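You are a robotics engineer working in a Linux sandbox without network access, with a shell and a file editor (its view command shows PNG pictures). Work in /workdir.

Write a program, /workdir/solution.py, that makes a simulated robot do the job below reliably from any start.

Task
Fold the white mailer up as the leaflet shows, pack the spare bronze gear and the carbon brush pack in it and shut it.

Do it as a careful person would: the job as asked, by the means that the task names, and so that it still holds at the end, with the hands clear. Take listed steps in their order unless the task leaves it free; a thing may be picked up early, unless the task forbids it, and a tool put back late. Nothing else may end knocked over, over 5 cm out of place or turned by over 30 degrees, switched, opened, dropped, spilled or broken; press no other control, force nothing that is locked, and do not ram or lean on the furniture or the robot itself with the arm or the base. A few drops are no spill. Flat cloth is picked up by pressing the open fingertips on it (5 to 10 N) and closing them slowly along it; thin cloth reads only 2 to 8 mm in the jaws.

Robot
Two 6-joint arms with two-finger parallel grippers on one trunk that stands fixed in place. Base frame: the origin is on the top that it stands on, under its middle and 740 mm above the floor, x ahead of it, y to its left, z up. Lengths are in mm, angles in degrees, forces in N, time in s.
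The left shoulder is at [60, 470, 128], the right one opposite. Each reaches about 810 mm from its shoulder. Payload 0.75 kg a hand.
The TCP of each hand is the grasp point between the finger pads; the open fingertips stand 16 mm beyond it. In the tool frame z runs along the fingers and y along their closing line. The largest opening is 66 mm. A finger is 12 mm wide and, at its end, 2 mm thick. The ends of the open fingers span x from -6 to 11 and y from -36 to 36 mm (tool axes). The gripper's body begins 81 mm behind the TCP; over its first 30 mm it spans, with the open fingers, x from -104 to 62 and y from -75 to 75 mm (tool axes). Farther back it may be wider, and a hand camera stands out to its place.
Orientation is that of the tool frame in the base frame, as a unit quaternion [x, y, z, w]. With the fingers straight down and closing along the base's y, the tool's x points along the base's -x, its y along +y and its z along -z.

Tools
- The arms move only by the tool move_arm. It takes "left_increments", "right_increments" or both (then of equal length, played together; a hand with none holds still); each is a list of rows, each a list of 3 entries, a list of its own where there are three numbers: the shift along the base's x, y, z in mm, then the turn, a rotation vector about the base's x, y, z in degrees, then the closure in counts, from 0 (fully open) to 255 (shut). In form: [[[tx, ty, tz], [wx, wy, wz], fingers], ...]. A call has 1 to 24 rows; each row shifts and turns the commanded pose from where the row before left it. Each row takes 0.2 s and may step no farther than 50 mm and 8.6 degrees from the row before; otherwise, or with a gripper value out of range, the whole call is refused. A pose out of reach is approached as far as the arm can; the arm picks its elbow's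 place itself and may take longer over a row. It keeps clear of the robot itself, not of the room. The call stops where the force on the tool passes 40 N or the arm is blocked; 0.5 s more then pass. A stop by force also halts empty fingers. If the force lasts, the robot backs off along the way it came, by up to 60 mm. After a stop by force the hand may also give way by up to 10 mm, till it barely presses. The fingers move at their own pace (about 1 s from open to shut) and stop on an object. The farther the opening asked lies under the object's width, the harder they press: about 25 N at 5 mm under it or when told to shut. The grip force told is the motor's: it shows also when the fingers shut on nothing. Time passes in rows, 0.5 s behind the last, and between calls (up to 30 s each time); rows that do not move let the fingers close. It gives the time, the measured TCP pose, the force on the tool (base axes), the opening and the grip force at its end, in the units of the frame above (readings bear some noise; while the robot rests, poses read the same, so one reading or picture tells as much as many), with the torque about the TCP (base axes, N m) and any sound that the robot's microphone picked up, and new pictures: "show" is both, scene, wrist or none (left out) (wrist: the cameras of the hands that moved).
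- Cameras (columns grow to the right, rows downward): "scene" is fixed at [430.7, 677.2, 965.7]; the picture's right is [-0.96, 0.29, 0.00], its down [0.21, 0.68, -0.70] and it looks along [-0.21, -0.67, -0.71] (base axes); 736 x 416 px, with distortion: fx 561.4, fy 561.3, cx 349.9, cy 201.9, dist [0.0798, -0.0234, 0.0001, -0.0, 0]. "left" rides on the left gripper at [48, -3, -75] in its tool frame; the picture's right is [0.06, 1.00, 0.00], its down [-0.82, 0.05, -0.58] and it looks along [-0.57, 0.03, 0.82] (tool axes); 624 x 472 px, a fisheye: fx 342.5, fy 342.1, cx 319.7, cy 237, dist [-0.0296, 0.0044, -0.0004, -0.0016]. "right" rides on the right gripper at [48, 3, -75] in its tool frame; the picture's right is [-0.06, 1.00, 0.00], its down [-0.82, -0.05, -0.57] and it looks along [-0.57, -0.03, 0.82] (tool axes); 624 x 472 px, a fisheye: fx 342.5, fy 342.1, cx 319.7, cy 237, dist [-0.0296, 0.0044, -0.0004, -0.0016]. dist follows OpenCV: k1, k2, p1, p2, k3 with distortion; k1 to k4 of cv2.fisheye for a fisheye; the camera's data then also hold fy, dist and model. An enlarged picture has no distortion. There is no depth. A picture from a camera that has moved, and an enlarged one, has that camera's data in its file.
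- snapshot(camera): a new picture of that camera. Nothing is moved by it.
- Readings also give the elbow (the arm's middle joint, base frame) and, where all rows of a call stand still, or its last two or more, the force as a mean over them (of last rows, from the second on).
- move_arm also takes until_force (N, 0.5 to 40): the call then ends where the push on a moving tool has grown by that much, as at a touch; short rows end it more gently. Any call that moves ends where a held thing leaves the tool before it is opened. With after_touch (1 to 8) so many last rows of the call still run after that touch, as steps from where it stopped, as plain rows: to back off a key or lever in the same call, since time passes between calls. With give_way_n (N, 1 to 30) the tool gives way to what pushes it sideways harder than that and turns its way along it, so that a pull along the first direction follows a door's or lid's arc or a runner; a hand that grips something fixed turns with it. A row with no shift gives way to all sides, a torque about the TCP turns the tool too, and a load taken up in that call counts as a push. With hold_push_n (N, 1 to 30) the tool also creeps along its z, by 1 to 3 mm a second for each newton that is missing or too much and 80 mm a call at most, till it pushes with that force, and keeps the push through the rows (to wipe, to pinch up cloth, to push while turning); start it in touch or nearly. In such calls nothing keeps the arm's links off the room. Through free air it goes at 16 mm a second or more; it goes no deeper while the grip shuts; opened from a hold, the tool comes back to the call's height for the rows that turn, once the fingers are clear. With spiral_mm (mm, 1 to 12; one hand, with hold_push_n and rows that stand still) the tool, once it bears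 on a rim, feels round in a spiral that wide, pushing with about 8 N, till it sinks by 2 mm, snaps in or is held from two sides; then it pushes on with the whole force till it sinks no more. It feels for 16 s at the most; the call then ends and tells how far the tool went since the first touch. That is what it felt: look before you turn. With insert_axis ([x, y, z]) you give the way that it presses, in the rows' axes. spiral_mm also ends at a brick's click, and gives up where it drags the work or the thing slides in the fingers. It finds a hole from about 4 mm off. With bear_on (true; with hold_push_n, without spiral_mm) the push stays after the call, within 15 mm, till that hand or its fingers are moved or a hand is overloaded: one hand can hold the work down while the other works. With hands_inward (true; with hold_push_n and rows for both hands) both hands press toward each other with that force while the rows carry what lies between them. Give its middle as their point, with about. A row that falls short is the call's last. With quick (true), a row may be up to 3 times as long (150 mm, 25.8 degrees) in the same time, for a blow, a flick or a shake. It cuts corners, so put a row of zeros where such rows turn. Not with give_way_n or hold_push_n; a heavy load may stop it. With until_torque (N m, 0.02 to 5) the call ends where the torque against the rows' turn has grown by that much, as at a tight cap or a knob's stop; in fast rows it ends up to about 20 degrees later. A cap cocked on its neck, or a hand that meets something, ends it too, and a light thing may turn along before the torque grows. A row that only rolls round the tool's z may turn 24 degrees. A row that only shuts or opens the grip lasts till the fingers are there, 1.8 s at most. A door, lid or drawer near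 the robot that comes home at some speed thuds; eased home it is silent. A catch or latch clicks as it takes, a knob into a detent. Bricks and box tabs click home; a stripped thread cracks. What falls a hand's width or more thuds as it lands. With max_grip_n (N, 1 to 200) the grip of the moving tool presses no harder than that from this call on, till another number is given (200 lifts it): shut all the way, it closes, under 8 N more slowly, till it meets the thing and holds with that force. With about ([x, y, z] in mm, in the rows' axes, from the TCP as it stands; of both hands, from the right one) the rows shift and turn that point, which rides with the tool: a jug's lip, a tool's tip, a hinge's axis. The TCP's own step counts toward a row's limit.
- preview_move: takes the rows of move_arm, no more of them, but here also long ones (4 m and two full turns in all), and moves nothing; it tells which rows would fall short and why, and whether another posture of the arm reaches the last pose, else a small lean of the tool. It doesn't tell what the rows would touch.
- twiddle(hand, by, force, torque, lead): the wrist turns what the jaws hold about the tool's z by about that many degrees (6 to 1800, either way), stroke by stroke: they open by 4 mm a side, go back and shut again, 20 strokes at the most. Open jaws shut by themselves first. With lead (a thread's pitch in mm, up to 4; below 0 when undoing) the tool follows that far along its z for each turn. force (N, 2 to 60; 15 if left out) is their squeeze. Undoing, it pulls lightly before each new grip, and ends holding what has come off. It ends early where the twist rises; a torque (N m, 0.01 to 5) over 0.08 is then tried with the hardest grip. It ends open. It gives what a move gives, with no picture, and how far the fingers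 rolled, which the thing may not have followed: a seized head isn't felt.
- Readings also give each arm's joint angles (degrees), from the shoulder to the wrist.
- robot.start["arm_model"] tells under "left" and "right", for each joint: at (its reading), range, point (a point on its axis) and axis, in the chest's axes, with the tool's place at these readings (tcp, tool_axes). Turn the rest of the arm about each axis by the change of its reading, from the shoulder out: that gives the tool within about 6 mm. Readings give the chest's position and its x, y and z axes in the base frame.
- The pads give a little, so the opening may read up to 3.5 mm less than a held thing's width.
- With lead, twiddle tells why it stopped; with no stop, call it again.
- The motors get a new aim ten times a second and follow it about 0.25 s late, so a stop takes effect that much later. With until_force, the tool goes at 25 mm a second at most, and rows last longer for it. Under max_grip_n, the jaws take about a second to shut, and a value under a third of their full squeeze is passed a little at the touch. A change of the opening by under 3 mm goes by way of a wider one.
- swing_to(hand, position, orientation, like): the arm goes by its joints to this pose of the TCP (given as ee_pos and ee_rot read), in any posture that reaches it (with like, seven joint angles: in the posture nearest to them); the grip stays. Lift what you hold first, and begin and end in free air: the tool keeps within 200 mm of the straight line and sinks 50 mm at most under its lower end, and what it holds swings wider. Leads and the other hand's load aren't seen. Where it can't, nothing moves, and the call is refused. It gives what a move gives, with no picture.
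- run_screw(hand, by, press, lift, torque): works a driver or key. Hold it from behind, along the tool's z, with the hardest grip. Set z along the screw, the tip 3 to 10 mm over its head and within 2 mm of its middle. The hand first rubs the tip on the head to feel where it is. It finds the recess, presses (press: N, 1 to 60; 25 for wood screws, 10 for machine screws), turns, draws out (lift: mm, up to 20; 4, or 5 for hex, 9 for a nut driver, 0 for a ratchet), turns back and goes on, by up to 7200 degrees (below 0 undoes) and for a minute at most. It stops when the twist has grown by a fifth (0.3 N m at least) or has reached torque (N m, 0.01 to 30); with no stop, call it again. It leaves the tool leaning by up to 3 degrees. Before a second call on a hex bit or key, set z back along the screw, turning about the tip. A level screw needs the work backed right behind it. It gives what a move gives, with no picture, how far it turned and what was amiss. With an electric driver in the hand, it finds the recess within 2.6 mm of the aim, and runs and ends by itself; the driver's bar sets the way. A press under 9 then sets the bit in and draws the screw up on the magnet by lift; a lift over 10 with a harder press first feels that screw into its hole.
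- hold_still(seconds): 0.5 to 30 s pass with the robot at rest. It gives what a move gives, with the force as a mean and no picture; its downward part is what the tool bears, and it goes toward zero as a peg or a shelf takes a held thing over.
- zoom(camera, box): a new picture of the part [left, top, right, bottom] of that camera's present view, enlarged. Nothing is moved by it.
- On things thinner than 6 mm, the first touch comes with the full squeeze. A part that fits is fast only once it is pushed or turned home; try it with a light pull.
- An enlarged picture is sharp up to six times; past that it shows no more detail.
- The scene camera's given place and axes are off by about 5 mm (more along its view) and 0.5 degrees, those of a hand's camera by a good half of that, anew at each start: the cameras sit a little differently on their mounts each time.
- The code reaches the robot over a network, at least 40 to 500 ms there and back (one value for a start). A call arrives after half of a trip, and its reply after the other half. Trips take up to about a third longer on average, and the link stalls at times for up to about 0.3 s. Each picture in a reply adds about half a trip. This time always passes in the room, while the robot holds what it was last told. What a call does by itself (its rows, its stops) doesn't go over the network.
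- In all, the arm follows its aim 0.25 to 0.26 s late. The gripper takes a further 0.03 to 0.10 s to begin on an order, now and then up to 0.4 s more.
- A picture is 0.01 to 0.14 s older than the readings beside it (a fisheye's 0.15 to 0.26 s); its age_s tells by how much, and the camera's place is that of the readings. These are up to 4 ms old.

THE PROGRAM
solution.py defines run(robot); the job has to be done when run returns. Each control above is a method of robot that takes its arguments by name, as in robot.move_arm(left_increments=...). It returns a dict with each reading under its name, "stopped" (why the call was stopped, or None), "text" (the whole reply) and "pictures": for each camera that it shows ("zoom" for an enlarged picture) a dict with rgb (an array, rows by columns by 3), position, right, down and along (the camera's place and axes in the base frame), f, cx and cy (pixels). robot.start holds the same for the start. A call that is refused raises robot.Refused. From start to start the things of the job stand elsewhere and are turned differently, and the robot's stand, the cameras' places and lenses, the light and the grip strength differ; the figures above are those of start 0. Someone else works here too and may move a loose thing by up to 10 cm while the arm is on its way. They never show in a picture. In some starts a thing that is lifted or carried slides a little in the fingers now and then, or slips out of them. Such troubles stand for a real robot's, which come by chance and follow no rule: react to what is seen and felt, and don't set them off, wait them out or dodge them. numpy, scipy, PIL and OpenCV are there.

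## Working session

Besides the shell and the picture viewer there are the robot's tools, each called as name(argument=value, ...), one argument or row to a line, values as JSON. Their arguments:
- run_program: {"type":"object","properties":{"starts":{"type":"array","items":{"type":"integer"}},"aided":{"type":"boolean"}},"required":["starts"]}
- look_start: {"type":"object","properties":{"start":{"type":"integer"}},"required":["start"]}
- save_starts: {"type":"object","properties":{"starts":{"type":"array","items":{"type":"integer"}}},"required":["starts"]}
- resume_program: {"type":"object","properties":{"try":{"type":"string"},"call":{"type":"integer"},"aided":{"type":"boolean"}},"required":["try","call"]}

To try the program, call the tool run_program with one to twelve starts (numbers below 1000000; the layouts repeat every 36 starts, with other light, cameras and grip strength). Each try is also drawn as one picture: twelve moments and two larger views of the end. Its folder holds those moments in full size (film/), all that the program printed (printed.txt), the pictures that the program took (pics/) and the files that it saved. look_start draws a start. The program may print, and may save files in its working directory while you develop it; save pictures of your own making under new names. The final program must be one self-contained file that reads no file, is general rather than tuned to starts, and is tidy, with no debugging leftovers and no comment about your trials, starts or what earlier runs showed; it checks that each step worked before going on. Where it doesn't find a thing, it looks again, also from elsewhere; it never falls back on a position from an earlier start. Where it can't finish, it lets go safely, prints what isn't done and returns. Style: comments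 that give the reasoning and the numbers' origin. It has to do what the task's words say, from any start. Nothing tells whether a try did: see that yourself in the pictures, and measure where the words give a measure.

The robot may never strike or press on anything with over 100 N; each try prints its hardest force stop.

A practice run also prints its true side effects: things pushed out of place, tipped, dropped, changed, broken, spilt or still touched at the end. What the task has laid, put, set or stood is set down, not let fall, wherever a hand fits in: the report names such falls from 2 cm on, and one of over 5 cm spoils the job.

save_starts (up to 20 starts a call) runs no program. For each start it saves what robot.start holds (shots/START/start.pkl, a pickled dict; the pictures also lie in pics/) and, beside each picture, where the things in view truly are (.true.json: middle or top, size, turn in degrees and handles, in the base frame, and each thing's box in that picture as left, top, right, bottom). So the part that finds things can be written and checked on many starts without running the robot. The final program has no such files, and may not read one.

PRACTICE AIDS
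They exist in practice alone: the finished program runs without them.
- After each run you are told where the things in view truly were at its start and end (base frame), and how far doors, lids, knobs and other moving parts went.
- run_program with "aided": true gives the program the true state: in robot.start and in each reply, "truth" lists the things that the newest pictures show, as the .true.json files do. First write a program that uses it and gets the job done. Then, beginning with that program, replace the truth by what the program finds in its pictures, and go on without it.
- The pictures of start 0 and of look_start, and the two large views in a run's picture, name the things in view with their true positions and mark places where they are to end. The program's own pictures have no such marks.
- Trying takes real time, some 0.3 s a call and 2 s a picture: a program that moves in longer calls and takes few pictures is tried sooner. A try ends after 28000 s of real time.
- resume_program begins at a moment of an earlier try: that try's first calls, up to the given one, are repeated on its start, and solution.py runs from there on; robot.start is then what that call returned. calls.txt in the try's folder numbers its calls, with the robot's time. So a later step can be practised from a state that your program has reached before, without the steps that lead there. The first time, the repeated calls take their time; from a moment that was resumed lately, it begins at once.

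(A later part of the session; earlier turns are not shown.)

```bash
cd /workdir; wc -l src/*; ls runs | tail -15; ls runs/074_start74 | head -30
```

```text
   87 src/10_geometry.py
   88 src/20_mailer.py
  140 src/30_arm.py
  275 src/40_tracker.py
  117 src/45_finding.py
  142 src/50_rig.py
  149 src/60_moves.py
   95 src/62_looking.py
  172 src/65_items.py
  204 src/70_walls.py
  102 src/75_hems.py
  123 src/80_lid.py
  150 src/90_job.py
 1844 total
073_start44
073_start45
073_start49
073_start53
073_start60
074_start73
074_start74
074_start75
074_start76
074_start78
074_start79
074_start82
074_start83
074_start86
074_start87
calls.txt
ck_B.pkl
ck_F.pkl
ck_back_wall.pkl
ck_bu.pkl
ck_bv.pkl
ck_bw.pkl
ck_front_wall.pkl
ck_gr.pkl
ck_hr.pkl
ck_left_ears.pkl
ck_making_room.pkl
ck_or.pkl
ck_pr.pkl
ck_right_ears.pkl
film
film.png
log.txt
m003_scene.jpg
m006_left.jpg
m007_right.jpg
m010_left.jpg
m011_right.jpg
m014_left.jpg
m015_right.jpg
m018_left.jpg
m019_right.jpg
m022_left.jpg
m023_right.jpg
m061_left.jpg
```

```bash
cd /workdir; cat src/10_geometry.py src/20_mailer.py src/30_arm.py
```

```text
import re

import cv2
import numpy as np
from scipy.spatial.transform import Rotation

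HANDS = ('left', 'right')
EX, EY, EZ = np.eye(3)


def unit(v):
    v = np.asarray(v, float)
    return v / np.linalg.norm(v)


def skew(a):
    return np.array([[0, -a[2], a[1]], [a[2], 0, -a[0]], [-a[1], a[0], 0]])


def turn(axis, angle):
    """Rotation matrix about a unit axis; angle in radians."""
    k = skew(axis)
    return np.eye(3) + np.sin(angle) * k + (1 - np.cos(angle)) * k @ k


def spin(axis, degrees):
    return turn(axis, np.radians(degrees))


def exp_rot(w):
    angle = np.linalg.norm(w)
    return turn(w / angle, angle) if angle > 1e-12 else np.eye(3)


def log_rot(R):
    return Rotation.from_matrix(R).as_rotvec()


def sind(a):
    return np.sin(np.radians(a))


def cosd(a):
    return np.cos(np.radians(a))


def tool_axes(z, y):
    """Tool orientation with the fingers along z, closing as nearly as can be along y."""
    z = unit(z)
    y = unit(np.asarray(y, float) - z * np.dot(y, z))
    return np.column_stack([np.cross(y, z), y, z])


class Camera:
    """One picture with its lens model and its pose (columns of R: right, down, along)."""

    def __init__(self, data):
        self.rgb = np.asarray(data['rgb'])
        self.p = np.array(data['position'], float)
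        self.R = Rotation.from_matrix(np.column_stack([data[k] for k in ('right', 'down', 'along')])).as_matrix()
        self.f = np.array([data['f'], data.get('fy', data['f'])], float)
        self.c = np.array([data['cx'], data['cy']], float)
        self.model = data.get('model')
        self.dist = data.get('dist')

    def project(self, points, pose=None):
        p, R = pose or (self.p, self.R)
        d = (np.asarray(points, float) - p) @ R
        xy, z, k = d[..., :2], d[..., 2:], self.dist
        if self.model == 'fisheye':
            r = np.linalg.norm(xy, axis=-1, keepdims=True) + 1e-9
            t = np.arctan2(r, z)
            t2 = np.minimum(t * t, 2.5)
            xy = xy / r * t * (1 + t2 * (k[0] + t2 * (k[1] + t2 * (k[2] + t2 * k[3]))))
        else:
            xy = xy / np.maximum(z, 1e-3)
            if self.model == 'radial':
                r2 = np.minimum((xy * xy).sum(-1, keepdims=True), 2.0)
                xy = xy * (1 + r2 * (k[0] + r2 * (k[1] + r2 * k[4])))
        return xy * self.f + self.c


def sample(image, px):
    """Bilinear samples of an image at pixel places px[..., 2]; zero outside."""
    flat = np.clip(px, -1e4, 1e4).astype(np.float32).reshape(-1, px.shape[-2], 2)
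    out = cv2.remap(image, flat[..., 0], flat[..., 1], cv2.INTER_LINEAR, borderMode=cv2.BORDER_CONSTANT)
    return out.reshape(px.shape[:-1] + image.shape[2:])


# ---------------------------------------------------------------- the mailer
# Mailer frame: origin under the floor's middle, u along the long side, v toward the lid, z up.
# The outline was measured on rectified pictures of the flat blank (mm).
CARD = 3.0


def make_panels():
    """name -> (parent, point on the crease, crease axis, outline, indices of the outline's sides that are no cut)."""
    def flip(points, su, sv=1):
        return [(su * u, sv * v) for u, v in points]

    notch = [(10.6, -106.2), (9, -100.7), (4.5, -96.5)]
    corner = [(66.8, 200.7), (66.8, 230.5), (65.2, 238), (60.6, 244.8), (53.5, 249.4), (46, 251)]
    ear = [(80, 52), (120.3, 52), (124.3, 56), (124.3, 88), (99.6, 102.8), (80, 104)]
    wing = [(72, 109), (80, 110), (88, 113.5), (95, 118), (103.8, 126.3), (112, 136.5), (120, 149), (120, 176),
            (72, 193.6)]
    panels = {
        'floor': (None, (0, 0), (1, 0), [(83.3, 49), (-83.3, 49), (-83.3, -49), (83.3, -49)], (0, 1, 2, 3)),
        'front': ('floor', (0, -49), (-1, 0), [(80, -49), (-80, -49), (-80, -106.2)] + flip(notch, -1)
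                  + [(0, -95.5)] + notch[::-1] + [(80, -106.2)], (0, 1, 10)),
        'back': ('floor', (0, 49), (1, 0), [(79.7, 49), (79.7, 107), (-79.7, 107), (-79.7, 49)], (0, 1, 2, 3)),
        'lid': ('back', (0, 107), (1, 0), [(72, 107), (72, 200.7), (-72, 200.7), (-72, 107)], (0, 1, 2, 3)),
        'flap': ('lid', (0, 200.7), (1, 0), corner + flip(corner, -1)[::-1], (11,)),
    }
    for s, k in ((1, '+'), (-1, '-')):
        axis = (0, -s)
        panels.update({
            'front ear' + k: ('front', (80 * s, 0), axis, flip(ear, s, -1), (5,)),
            'back ear' + k: ('back', (80 * s, 0), axis, flip(ear, s), (5,)),
            'outer' + k: ('floor', (83.3 * s, 0), axis,
                          flip([(83.3, 50), (83.3, -50), (141.3, -50), (141.3, 50)], s), (0, 2)),
            'top' + k: ('outer' + k, (141.3 * s, 0), axis,
                        flip([(141.3, 45.7), (141.3, -45.7), (148.1, -45.4), (148.1, 45.4)], s), (0, 2)),
            'inner' + k: ('top' + k, (148.1 * s, 0), axis,
                          flip([(148.1, 45.4), (148.1, -45.4), (202.7, -42.7), (202.7, -11), (202.7, 11),
                                (202.7, 42.7)], s), (0, 3)),
            'wing' + k: ('lid', (71.6 * s, 0), axis, flip(wing, s), (8,)),
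        })
    return {name: (parent, np.array([*at, CARD / 2]), np.array([*axis, 0.0]), np.array(outline, float), joined)
            for name, (parent, at, axis, outline, joined) in panels.items()}


PANELS = make_panels()
HINGES = list(PANELS)[1:]
SLOTS = [np.array([(73.9 * s, 10.9), (78.4 * s, 10.9), (78.4 * s, -10.9), (73.9 * s, -10.9)]) for s in (1, -1)]


def panel_poses(angles):
    """name -> (R, t) that carries a point of the flat blank to its place at these crease angles (degrees)."""
    poses = {'floor': (np.eye(3), np.zeros(3))}
    for name in HINGES:
        parent, at, axis = PANELS[name][:3]
        Rp, tp = poses[parent]
        R = spin(axis, angles.get(name, 0.0))
        poses[name] = (Rp @ R, Rp @ (at - R @ at) + tp)
    return poses


def outline_samples(outline, skip=(), hole=False, gap=4.0):
    """Rows (u, v, outward normal) every few mm along an outline."""
    after = np.roll(outline, -1, 0)
    sense = np.sign(np.sum(outline[:, 0] * after[:, 1] - outline[:, 1] * after[:, 0])) * (-1 if hole else 1)
    rows = []
    for i, (a, b) in enumerate(zip(outline, after)):
        length = np.linalg.norm(b - a)
        if i not in skip and length >= gap:
            n = int(length / gap)
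            rows += [[*(a + (b - a) * (k + .5) / n), sense * (b - a)[1] / length, -sense * (b - a)[0] / length]
                     for k in range(n)]
    return np.array(rows).reshape(-1, 4)


CUT_EDGES = {name: outline_samples(panel[3], panel[4]) for name, panel in PANELS.items()}
CUT_EDGES['floor'] = np.vstack([outline_samples(slot, hole=True) for slot in SLOTS])


def crease_samples(name):
    """Points along a panel's own crease, and the way from there into the panel."""
    _, at, axis, outline, _ = PANELS[name]
    into = np.cross(EZ, axis)
    near = np.abs((outline - at[:2]) @ into[:2]) < 1
    along = (outline[near] - at[:2]) @ axis[:2]
    return at + np.arange(along.min() + 4, along.max() - 3, 4)[:, None] * axis, into


CREASE_LINES = {name: crease_samples(name) for name in HINGES}


# ---------------------------------------------------------------- the arms
JOINTS = [0, 1, 3, 4, 5, 6]                 # of the seven readings; the third joint is fixed
TIP = np.array([2.5, 0.0, 14.5])            # middle of the fingertips in the tool frame, pads pressed in
# Measured on slow to-and-fro moves: a joint trails its command by its dead band, and sags with its load.
DEAD_BAND = np.radians([0.2, 0.2, 0.43, 0.2, 0.22, 0.22])
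BAND_GROWTH = np.radians([0.0, 0.1, 0.0, 0.0, 0.0, 0.0])          # per N m
SAG = np.radians([0.0, -0.14, -0.14, -0.7, -0.1, 0.0])          # per N m
STIFFNESS = np.array([43, 265, 227, 25, 45, 15])               # N m per radian
# An arm's calibration: joint zero errors (6), bending per N m at joints 2 to 5 (4), camera mount (3 + 3).
ARM_MEAN = np.r_[np.zeros(6), np.radians([0, -0.3, 0.1, 0.3]), np.zeros(6)]
ARM_SPREAD = np.r_[np.radians([1, 1.5, 1.5, 2.5, 2, 2.5]), np.radians([.08, .12, .4, .3]), [2.5] * 3,
                   np.radians([.25] * 3)]
JOINT_PLAY = np.radians([0.07, 0.07, 0.1, 0.15, 0.15, 0.15])    # what the calibration leaves unexplained


class Arm:
    """Kinematics of one arm, with what is known of its errors and of its commanded pose."""

    def __init__(self, start, hand):
        model = start['arm_model'][hand]
        chest = np.array(start['chest position'], float)
        self.hand = hand
        self.at = np.radians(np.array(model['at'])[JOINTS])
        self.limits = np.radians(np.array(model['range'])[JOINTS])
        self.points = np.array(model['point'])[JOINTS] + chest
        self.axes = np.array([unit(a) for a in np.array(model['axis'])[JOINTS]])
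        self.tcp = np.array(model['tcp']) + chest
        self.tool = Rotation.from_matrix(np.array(model['tool_axes']).T).as_matrix()
        self.calibration = ARM_MEAN.copy()
        self.read(start)
        self.command = self.forward(self.q + SAG * self.load(self.q))[:2]
        self.aim = self.q.copy()            # joint angles last asked for
        self.side = np.zeros(6)             # which edge of its dead band each joint stands on
        self.grip = self.trimmed = 0

    def read(self, reply):
        # The pose is told more finely than the joint angles, so the angles are refined from it.
        q = np.radians(np.array(reply[self.hand + '_joint angles'])[JOINTS])
        p = np.array(reply[self.hand + '_ee_pos'], float)
        R = Rotation.from_quat(reply[self.hand + '_ee_rot']).as_matrix()
        p0, R0, J = self.forward(q)[:3]
        J = J * np.array([1, 1, 1, 150, 150, 150])[:, None]
        self.q = q + np.linalg.solve(J.T @ J + 2500 * np.eye(6), J.T @ np.r_[p - p0, 150 * log_rot(R @ R0.T)])
        self.reading = (p, R)
        self.width = reply[self.hand + '_width']
        self.force = np.array(reply[self.hand + '_force'], float)

    def forward(self, q):
        """TCP, tool axes, Jacobian, joint axes and joint points at these angles."""
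        R, t, axes, points = np.eye(3), np.zeros(3), np.empty((6, 3)), np.empty((6, 3))
        for i in range(6):
            axes[i], points[i] = R @ self.axes[i], R @ self.points[i] + t
            R = R @ turn(self.axes[i], q[i] - self.at[i])
            t = points[i] - R @ self.points[i]
        p = R @ self.tcp + t
        return p, R @ self.tool, np.vstack([np.cross(axes, p - points).T, axes.T]), axes, points

    def load(self, q):
        """Gravity torque on each joint (N m), from rough link masses."""
        p, R, _, axes, at = self.forward(q)
        mass = np.array([0, 0.8, 0.32, 0.41, 0.12, 0.6])
        centre = np.array([at[0], .3 * at[1] + .7 * at[2], .5 * (at[2] + at[3]), .3 * at[3] + .7 * at[4], at[5],
                           p + R @ [-15, 0, -85]])
        beyond = np.cumsum(mass[::-1])[::-1]
        lever = np.cumsum((mass[:, None] * centre)[::-1], 0)[::-1] - beyond[:, None] * at
        return -9.81e-3 * (lever[:, 1] * axes[:, 0] - lever[:, 0] * axes[:, 1])

    def error(self, q, calibration=None):
        """True joint angles less the motors' readings."""
        c = self.calibration if calibration is None else calibration
        return c[:6] + np.r_[0, c[6:10], 0] * self.load(q)

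    def pose(self, q=None):
        """True place of the fingertips' middle and true tool axes."""
        q = self.q if q is None else q
        p, R = self.forward(q + self.error(q))[:2]
        return p + R @ TIP, R

    def solve(self, tip, R, q):
        """Motor angles near q that truly put the fingertips there; None where out of reach."""
        p, error = tip - R @ TIP, self.error(q)
        q = q.copy()
        for i in range(40):
            p0, R0, J = self.forward(q + error)[:3]
            J = J * np.array([1, 1, 1, 200, 200, 200])[:, None]
            miss = np.r_[p - p0, 200 * log_rot(R @ R0.T)]
            if i > 1 and np.abs(miss).max() < 0.05:
                inside = np.all(q > self.limits[:, 0] + .02) and np.all(q < self.limits[:, 1] - .02)
                return q if inside else None
            step = np.linalg.solve(J.T @ J + 4 * np.eye(6), J.T @ miss)
            q += step * min(1.0, 0.3 / (np.abs(step).max() + 1e-12))
            if i % 4 == 0:
                error = self.error(q)
        return None

    def posture(self, tip, R, wrist):
        """Motor angles for a pose with the wrist bent down (+1) or up (-1), whatever the present ones."""
        toward = tip - 200 * R[:, 2] - self.points[0]
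        for roll in (0, 1.5, -1.5):
            for twist in (0, 1.5, -1.5):
                q = self.solve(tip, R, np.array([np.arctan2(toward[1], toward[0]), .2, 2, roll, wrist, twist]))
                if q is not None and q[4] * wrist > 0:
                    return q
        return None

    def give(self, q, force):
        """How far the joints must be sent beyond q for the fingertips to push with that force."""
        _, R, J = self.forward(q)[:3]
        return (J[:3] + np.cross(J[3:].T, R @ TIP).T).T @ force * 1e-3 / STIFFNESS

    def lead(self, q):
        load = self.load(q)
        return (DEAD_BAND + BAND_GROWTH * np.abs(load)) * self.side + SAG * load

    def row(self, q, grip):
        """The row of move_arm that brings the motors to q: the command leads by the dead band and the sag."""
        self.side = np.clip(self.side + (q - self.aim) / np.radians(0.08), -1, 1)
        self.aim, self.grip = q, grip
        p, R = self.forward(q + self.lead(q))[:2]
        shift, twist = p - self.command[0], np.degrees(log_rot(R @ self.command[1].T))
        share = min(1.0, 49.5 / (np.linalg.norm(shift) + 1e-9), 8.5 / (np.linalg.norm(twist) + 1e-9))
        self.command = (self.command[0] + share * shift, exp_rot(share * np.radians(twist)) @ self.command[1])
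        return [(share * shift).tolist(), (share * twist).tolist(), int(round(grip))]

    def restart(self, hanging):
        """After a stop. A hand that rests on nothing has sagged below its new command by the time it is read."""
        self.command = self.forward(self.q + SAG * self.load(self.q))[:2] if hanging else self.reading
        self.aim, self.side, self.trimmed = self.q.copy(), np.zeros(6), 0

    def trim(self, gain):
        """In free air the readings tell where the command lies; it is never told."""
        p, R = self.forward(self.q + self.lead(self.q))[:2]
        p0, R0 = self.command
        if self.trimmed > 2 and np.linalg.norm(p - p0) > 5:
            return                          # it has met something
        self.trimmed += 1
        self.command = (p0 + gain * (p - p0), exp_rot(gain * log_rot(R @ R0.T)) @ R0)
        self.aim = self.q.copy()
```

```bash
cd /workdir; cat src/50_rig.py src/60_moves.py
```

```text
# ---------------------------------------------------------------- moving
OPEN, SHUT = 0, 255


class Trouble(Exception):
    """A step can't be done or didn't work."""


class Aim:
    """A point of a hand's path: fingertips' middle, tool axes, closure (None: as before), push (N)."""

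    def __init__(self, tip, R, grip=None, force=(0, 0, 0)):
        self.tip, self.R, self.grip, self.force = np.array(tip, float), R, grip, np.array(force, float)

    def moved(self, M, origin):
        return Aim(origin + M @ self.tip, M @ self.R, self.grip, M @ self.force)

    def toward(self, other, t):
        return Aim(self.tip + t * (other.tip - self.tip), exp_rot(t * log_rot(other.R @ self.R.T)) @ self.R,
                   other.grip, self.force + t * (other.force - self.force))


class Rig:
    """Moves the hands along paths given in the mailer's frame, and takes pictures into the tracker."""
    carrying = settled = False
    clicks = 0

    def __init__(self, robot):
        self.robot, self.reply = robot, robot.start
        self.arms = {hand: Arm(robot.start, hand) for hand in HANDS}
        self.tracker = Tracker(self.arms)
        self.touched = []                   # the creases that have been worked on, with the angles they may have
        self.places = {}                    # where the loose parts were last seen: name -> x, y, yaw
        self.goal = {hand: Aim(*arm.pose(), OPEN) for hand, arm in self.arms.items()}     # base frame

    def call(self, tool, **arguments):
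        self.reply = getattr(self.robot, tool)(**arguments)
        self.settled = tool != 'move_arm'
        self.clicks += sum('click' in line for line in self.reply['text'].split('\n') if line.startswith('heard'))
        if 'left_ee_pos' in self.reply:
            for arm in self.arms.values():
                arm.read(self.reply)
        debug_call(self, tool)  # DEV
        return self.reply

    def local(self, hand):
        """Where a hand truly is, in the mailer's frame."""
        (M, origin), (tip, R) = self.tracker.frame(), self.arms[hand].pose()
        return M.T @ (tip - origin), M.T @ R

    def move(self, step=30.0, touch=(), frame=None, options=None, **paths):
        """left, right: an Aim or a list of them, passed together. step is the longest shift of a row.

        touch names the hands that may end up pressing on something without having been told to push.
        """
        M, origin = frame or self.tracker.frame()
        paths = {hand: path if isinstance(path, list) else [path] for hand, path in paths.items()}
        plan, at = {hand: [] for hand in paths}, {hand: self.goal[hand] for hand in paths}
        count = max(map(len, paths.values()))
        for i in range(count):
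            ends, rows = {}, 1.0
            for hand, path in paths.items():
                end = ends[hand] = path[min(i, len(path) - 1)].moved(M, origin)
                end.grip = at[hand].grip if end.grip is None else end.grip
                rows = max(rows, np.linalg.norm(end.tip - at[hand].tip) / step,
                           np.linalg.norm(end.force - at[hand].force) / 4,
                           np.degrees(np.linalg.norm(log_rot(end.R @ at[hand].R.T))) / min(7.0, 0.7 * step))
            rows = int(np.ceil(rows - 1e-6))
            shares = list(np.arange(1, rows + 1) / rows)
            if i == count - 1 and step > 12 and rows > 1:
                shares[-1:] = [1 - 0.3 / rows, 1.0]                 # ease out, or the joints overshoot
            for hand in paths:
                plan[hand] += [at[hand].toward(ends[hand], t) for t in shares]
            at = ends
        for hand, steps in plan.items():
            arm = self.arms[hand]
            q = arm.aim
            for i, aim in enumerate(steps):
                q = arm.solve(aim.tip, aim.R, q)
                if q is None:
                    raise Trouble(f'the {hand} hand cannot reach {np.round(aim.tip)}')
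                steps[i] = (q + arm.give(q, aim.force), aim.grip)
        self.play(plan, at, touch, options)

    def play(self, plan, ends, touch=(), options=None):
        """Send joint paths as rows. A stop on the way is Trouble: it also takes the load off a holding hand."""
        first, stops, count = 0, 0, len(next(iter(plan.values())))
        while first < count:
            rows = {hand + '_increments': [self.arms[hand].row(*s) for s in steps[first:first + 24]]
                    for hand, steps in plan.items()}
            reply = self.call('move_arm', **rows, **(options or {}))
            why = reply['stopped'] or ''
            if 'held thing' in why and not self.carrying:
                # Card that gives way between the jaws looks like a lost load to the robot: go on from that row.
                first += int(re.search(r'stopped in row (\d+)', reply['text']).group(1))
                for hand in plan:
                    self.arms[hand].restart(hanging=True)
                stops += 1
                first = min(first, count - 1) if stops < 4 else first
            elif why or any('out of reach' in key for key in reply):
                for hand, arm in self.arms.items():     # a stop sets the commands to where the hands are
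                    if hand in plan or 'force' in why:
                        arm.restart(hanging='force' not in why)
                        self.goal[hand] = Aim(*arm.pose(), arm.grip)
                debug_move(self, plan)  # DEV
                raise Trouble(why or 'a pose was out of reach')
            else:
                first += 24
        for hand in plan:
            self.goal[hand] = ends[hand]
            if hand not in touch and not ends[hand].force.any():
                self.arms[hand].trim(0.6)
        debug_move(self, plan)  # DEV

    def grip(self, hand, closure, newton=200, rows=1):
        """Move the jaws alone; returns the opening."""
        self.arms[hand].grip = self.goal[hand].grip = closure
        self.call('move_arm', max_grip_n=newton, **{hand + '_increments': [[[0] * 3, [0] * 3, closure]] * rows})
        debug_move(self, [hand])  # DEV
        return self.arms[hand].width

    def ease(self, hand):
        """Stop pressing without moving: the command goes to where the joints stand."""
        arm = self.arms[hand]
        arm.aim, arm.side = arm.q.copy(), np.zeros(6)
        self.goal[hand] = Aim(*arm.pose(), arm.grip)
        self.call('move_arm', **{hand + '_increments': [arm.row(arm.q, arm.grip)]})
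        debug_move(self, [hand])  # DEV

    def picture(self, source):
        if not self.settled:
            self.call('hold_still', seconds=0.7)        # right after a move, pictures lag behind the readings
        cam = Camera(self.call('snapshot', camera=source)['pictures'][source])
        if source != 'scene':
            cam.q = self.arms[source].q.copy()
        debug_picture(self, cam, source)  # DEV
        return cam

    def look(self, *sources, share=0.6):
        return [self.tracker.update(self.picture(source), source, share) for source in sources]


# ---------------------------------------------------------------- ways to handle card
def flat(point, z=0.0):
    return np.array([point[0], point[1], z], float)


SIDE = {'left': 1, 'right': -1}             # the end of the mailer (sign of u) that each hand works at
SIGN = {'left': '+', 'right': '-'}
OTHER = {'left': 'right', 'right': 'left'}
BASE = np.eye(3), np.zeros(3)


def compass(degrees):
    return np.array([cosd(degrees), sind(degrees), 0.0])


def pointing(back, camera):
    """Tool axes with the wrist in the direction back from the fingertips, and the hand's camera on that side."""
    return tool_axes(-unit(back), np.cross(-unit(back), camera))


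def leaning(hand, lean, toward, camera):
    """Tool axes by compass directions: 0 is outward at the hand's own end of the mailer, 90 is toward the lid."""
    mirror = np.array([SIDE[hand], 1, 1])
    return pointing(mirror * (sind(lean) * compass(toward) + cosd(lean) * EZ), mirror * compass(camera))


def closure(opening):
    return 255 * (1 - opening / 66)


def on_panel(name, point, **angles):
    """Where a point of the flat blank lies at these crease angles."""
    R, t = panel_poses(angles)[name]
    return R @ np.asarray(point, float) + t


def finger_offset(R, opening=66.0):
    """From the fingertips' middle to the lowest point of the lower fingertip's pad."""
    return -opening / 2 * np.sign(R[2, 1]) * R[:, 1] - 5.5 * np.clip(R[2, 0] / .15, -1, 1) * R[:, 0]


def lower_finger(point, R, force=(0, 0, 0)):
    """The aim that puts the lower of the open fingertips at a point."""
    return Aim(np.asarray(point, float) - finger_offset(R), R, OPEN, force)


def pressing(point, R, newton, grip=SHUT):
    """The aims that bring the fingertips down on card that lies on the table: over it, near it, pressing."""
    low = CARD + 5 * abs(R[2, 0])           # a tilted fingertip meets the card with its corner
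    return [Aim(flat(point, low + up), R, grip, -force * EZ) for up, force in ((15, 0), (2, 0), (0, newton))]


def hold_down(rig, hand, point, R, newton=10.0, grip=SHUT):
    over, *down = pressing(point, R, newton, grip)
    rig.move(**{hand: over})
    rig.move(step=5, **{hand: down})


def lift(rig, height, *hands):
    """Take the load off these hands, then raise their fingertips straight up to this height."""
    goals = {hand: rig.goal[hand] for hand in hands}
    rig.move(frame=BASE, **{hand: [Aim(g.tip + EZ, g.R), Aim(flat(g.tip, max(height, g.tip[2] + 2)), g.R)]
                            for hand, g in goals.items()})


def bending(angle):
    """The springy part of a first bend (degrees); the rest of it stays in the crease."""
    return min(angle, 6.3 + 0.45 * angle)


class Flap:
    """A flap that lies on the table, and the fingertip's places about its crease."""

    def __init__(self, name, edge, inward, radius, stiffness, behind=()):
        self.name, self.edge, self.inward, self.behind = name, flat(edge), flat(inward), behind
        self.radius, self.stiffness = radius, stiffness         # mm from the crease; N mm per degree
        self.crease = self.edge + radius * self.inward

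    def gap(self, rig, hand):
        """Look how high the edge stands. The creases behind the flap's own may have taken some of the bend."""
        for name in self.behind:
            rig.tracker.expect(5, **{name: 0})
        rig.tracker.may_have_slid(1.5, .5)
        locate(rig, hand, doubts=[any_angle(self.name, 0, 60, 15)])
        return on_panel(self.name, self.edge, **rig.tracker.angles())[2]

    def point(self, angle, past):
        """A point at this angle about the crease, so many mm past the flap's edge."""
        return self.crease + (self.radius - past) * (sind(angle) * EZ - cosd(angle) * self.inward)

    def path(self, R, *places):
        return [lower_finger(self.point(angle, past), R) for angle, past in places]

    def sweep(self, R, *places, strut=0.0):
        """The same with the push that the crease asks for, and one of strut newtons toward the crease."""
        return [lower_finger(self.point(a, past), R, self.stiffness * bending(a) / (self.radius - past)
                             * (cosd(a) * EZ + sind(a) * self.inward)
                             + strut * (cosd(a) * self.inward - sind(a) * EZ)) for a, past in places]


def catch_edge(rig, hand, flap, R, out):
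    """Bring the outer of the open fingers to bear on a flat flap's cut edge, and lift that edge a little.

    The fingertip is set on the table and strained toward the edge. As the load comes off, it slides up to the edge.
    """
    rig.move(**{hand: lower_finger(flap.point(0, -out) + 8 * EZ, R)})
    flap.crease[2] = 0
    rig.move(step=4, touch=[hand], **{hand: [lower_finger(flap.point(0, -out) + z * EZ, R) for z in (3, 1, -1.5)]})
    flap.crease[2] = np.clip((rig.local(hand)[0] + finger_offset(R))[2], -1, 2.5)
    rig.move(step=8, touch=[hand], **{hand: [lower_finger(flap.point(0, past) - EZ, R) for past in (-out, 0, 4)]})
    arm, heights = rig.arms[hand], (-.6, -.3, 0, .5, 1.5, 4, 7)
    swing = rig.tracker.frame()[0].T @ unit(np.cross(EZ, arm.pose()[0] - arm.points[0]))
    if abs(swing @ flap.inward) > 0.75:
        # The waist joint is soft (5 mm a newton), and a longer shift would scrape along the edge: push by force.
        at, push = flat(rig.local(hand)[0] + finger_offset(R), flap.crease[2]), 5 * np.sign(swing @ flap.inward) * swing
        path = [lower_finger(at - EZ, R, push * share) for share in (.4, .7)] + [lower_finger(at + z * EZ, R, push) for z in heights]
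    else:
        path = [lower_finger(flap.point(0, 4.5) + z * EZ, R) for z in heights]
    rig.move(step=8, touch=[hand], **{hand: path})


def get_under(rig, hand, flap, steep, shallow):
    """Get the outer of the open fingers under a flat flap; it ends there, with the flap at about 30 degrees.

    The fingertip, set on the table, bears on the cut edge, and friction takes the edge up with it. The crease
    keeps some of that bend, so the next pass finds a gap, and the edge lies on the finger's pad.
    """
    beside = lower_finger(flap.point(0, -8) + 14 * EZ, steep)
    rig.move(**{hand: beside})
    for out in (3, 4, 2, 5, 3, None):
        if flap.gap(rig, hand) > 6.5:
            break
        if out is None:
            raise Trouble('a flap could not be lifted off the table')
        catch_edge(rig, hand, flap, steep, out)
        arc = flap.sweep(steep, (7, 0), strut=4) + flap.sweep(steep, *[(a, 0) for a in range(12, 62, 7)], strut=7)
        end = 85 if flap.behind else 61             # shared among three creases, a small bend springs back entirely
        arc += flap.sweep(steep, *[(a, 0) for a in range(69, end + 1, 8)], strut=4)
        rig.move(step=8, touch=[hand], **{hand: arc})
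        rig.move(step=16, **{hand: flap.path(steep, *[(a, -14) for a in range(end - 15, 15, -25)]) + [beside]})
    rig.move(step=14, **{hand: flap.path(shallow, (5, -9))})
    rig.move(step=7, touch=[hand], **{hand: flap.path(shallow, (4, 0), (5, 7)) + flap.sweep(shallow, (14, 8), (24, 8), (32, 8))})


def by_finger(point, R, opening, toward):
    """The aim that puts one fingertip at a point: the one that lies toward that direction."""
    return Aim(point - opening / 2 * R[:, 1] * np.sign(R[:, 1] @ toward), R, closure(opening))
```

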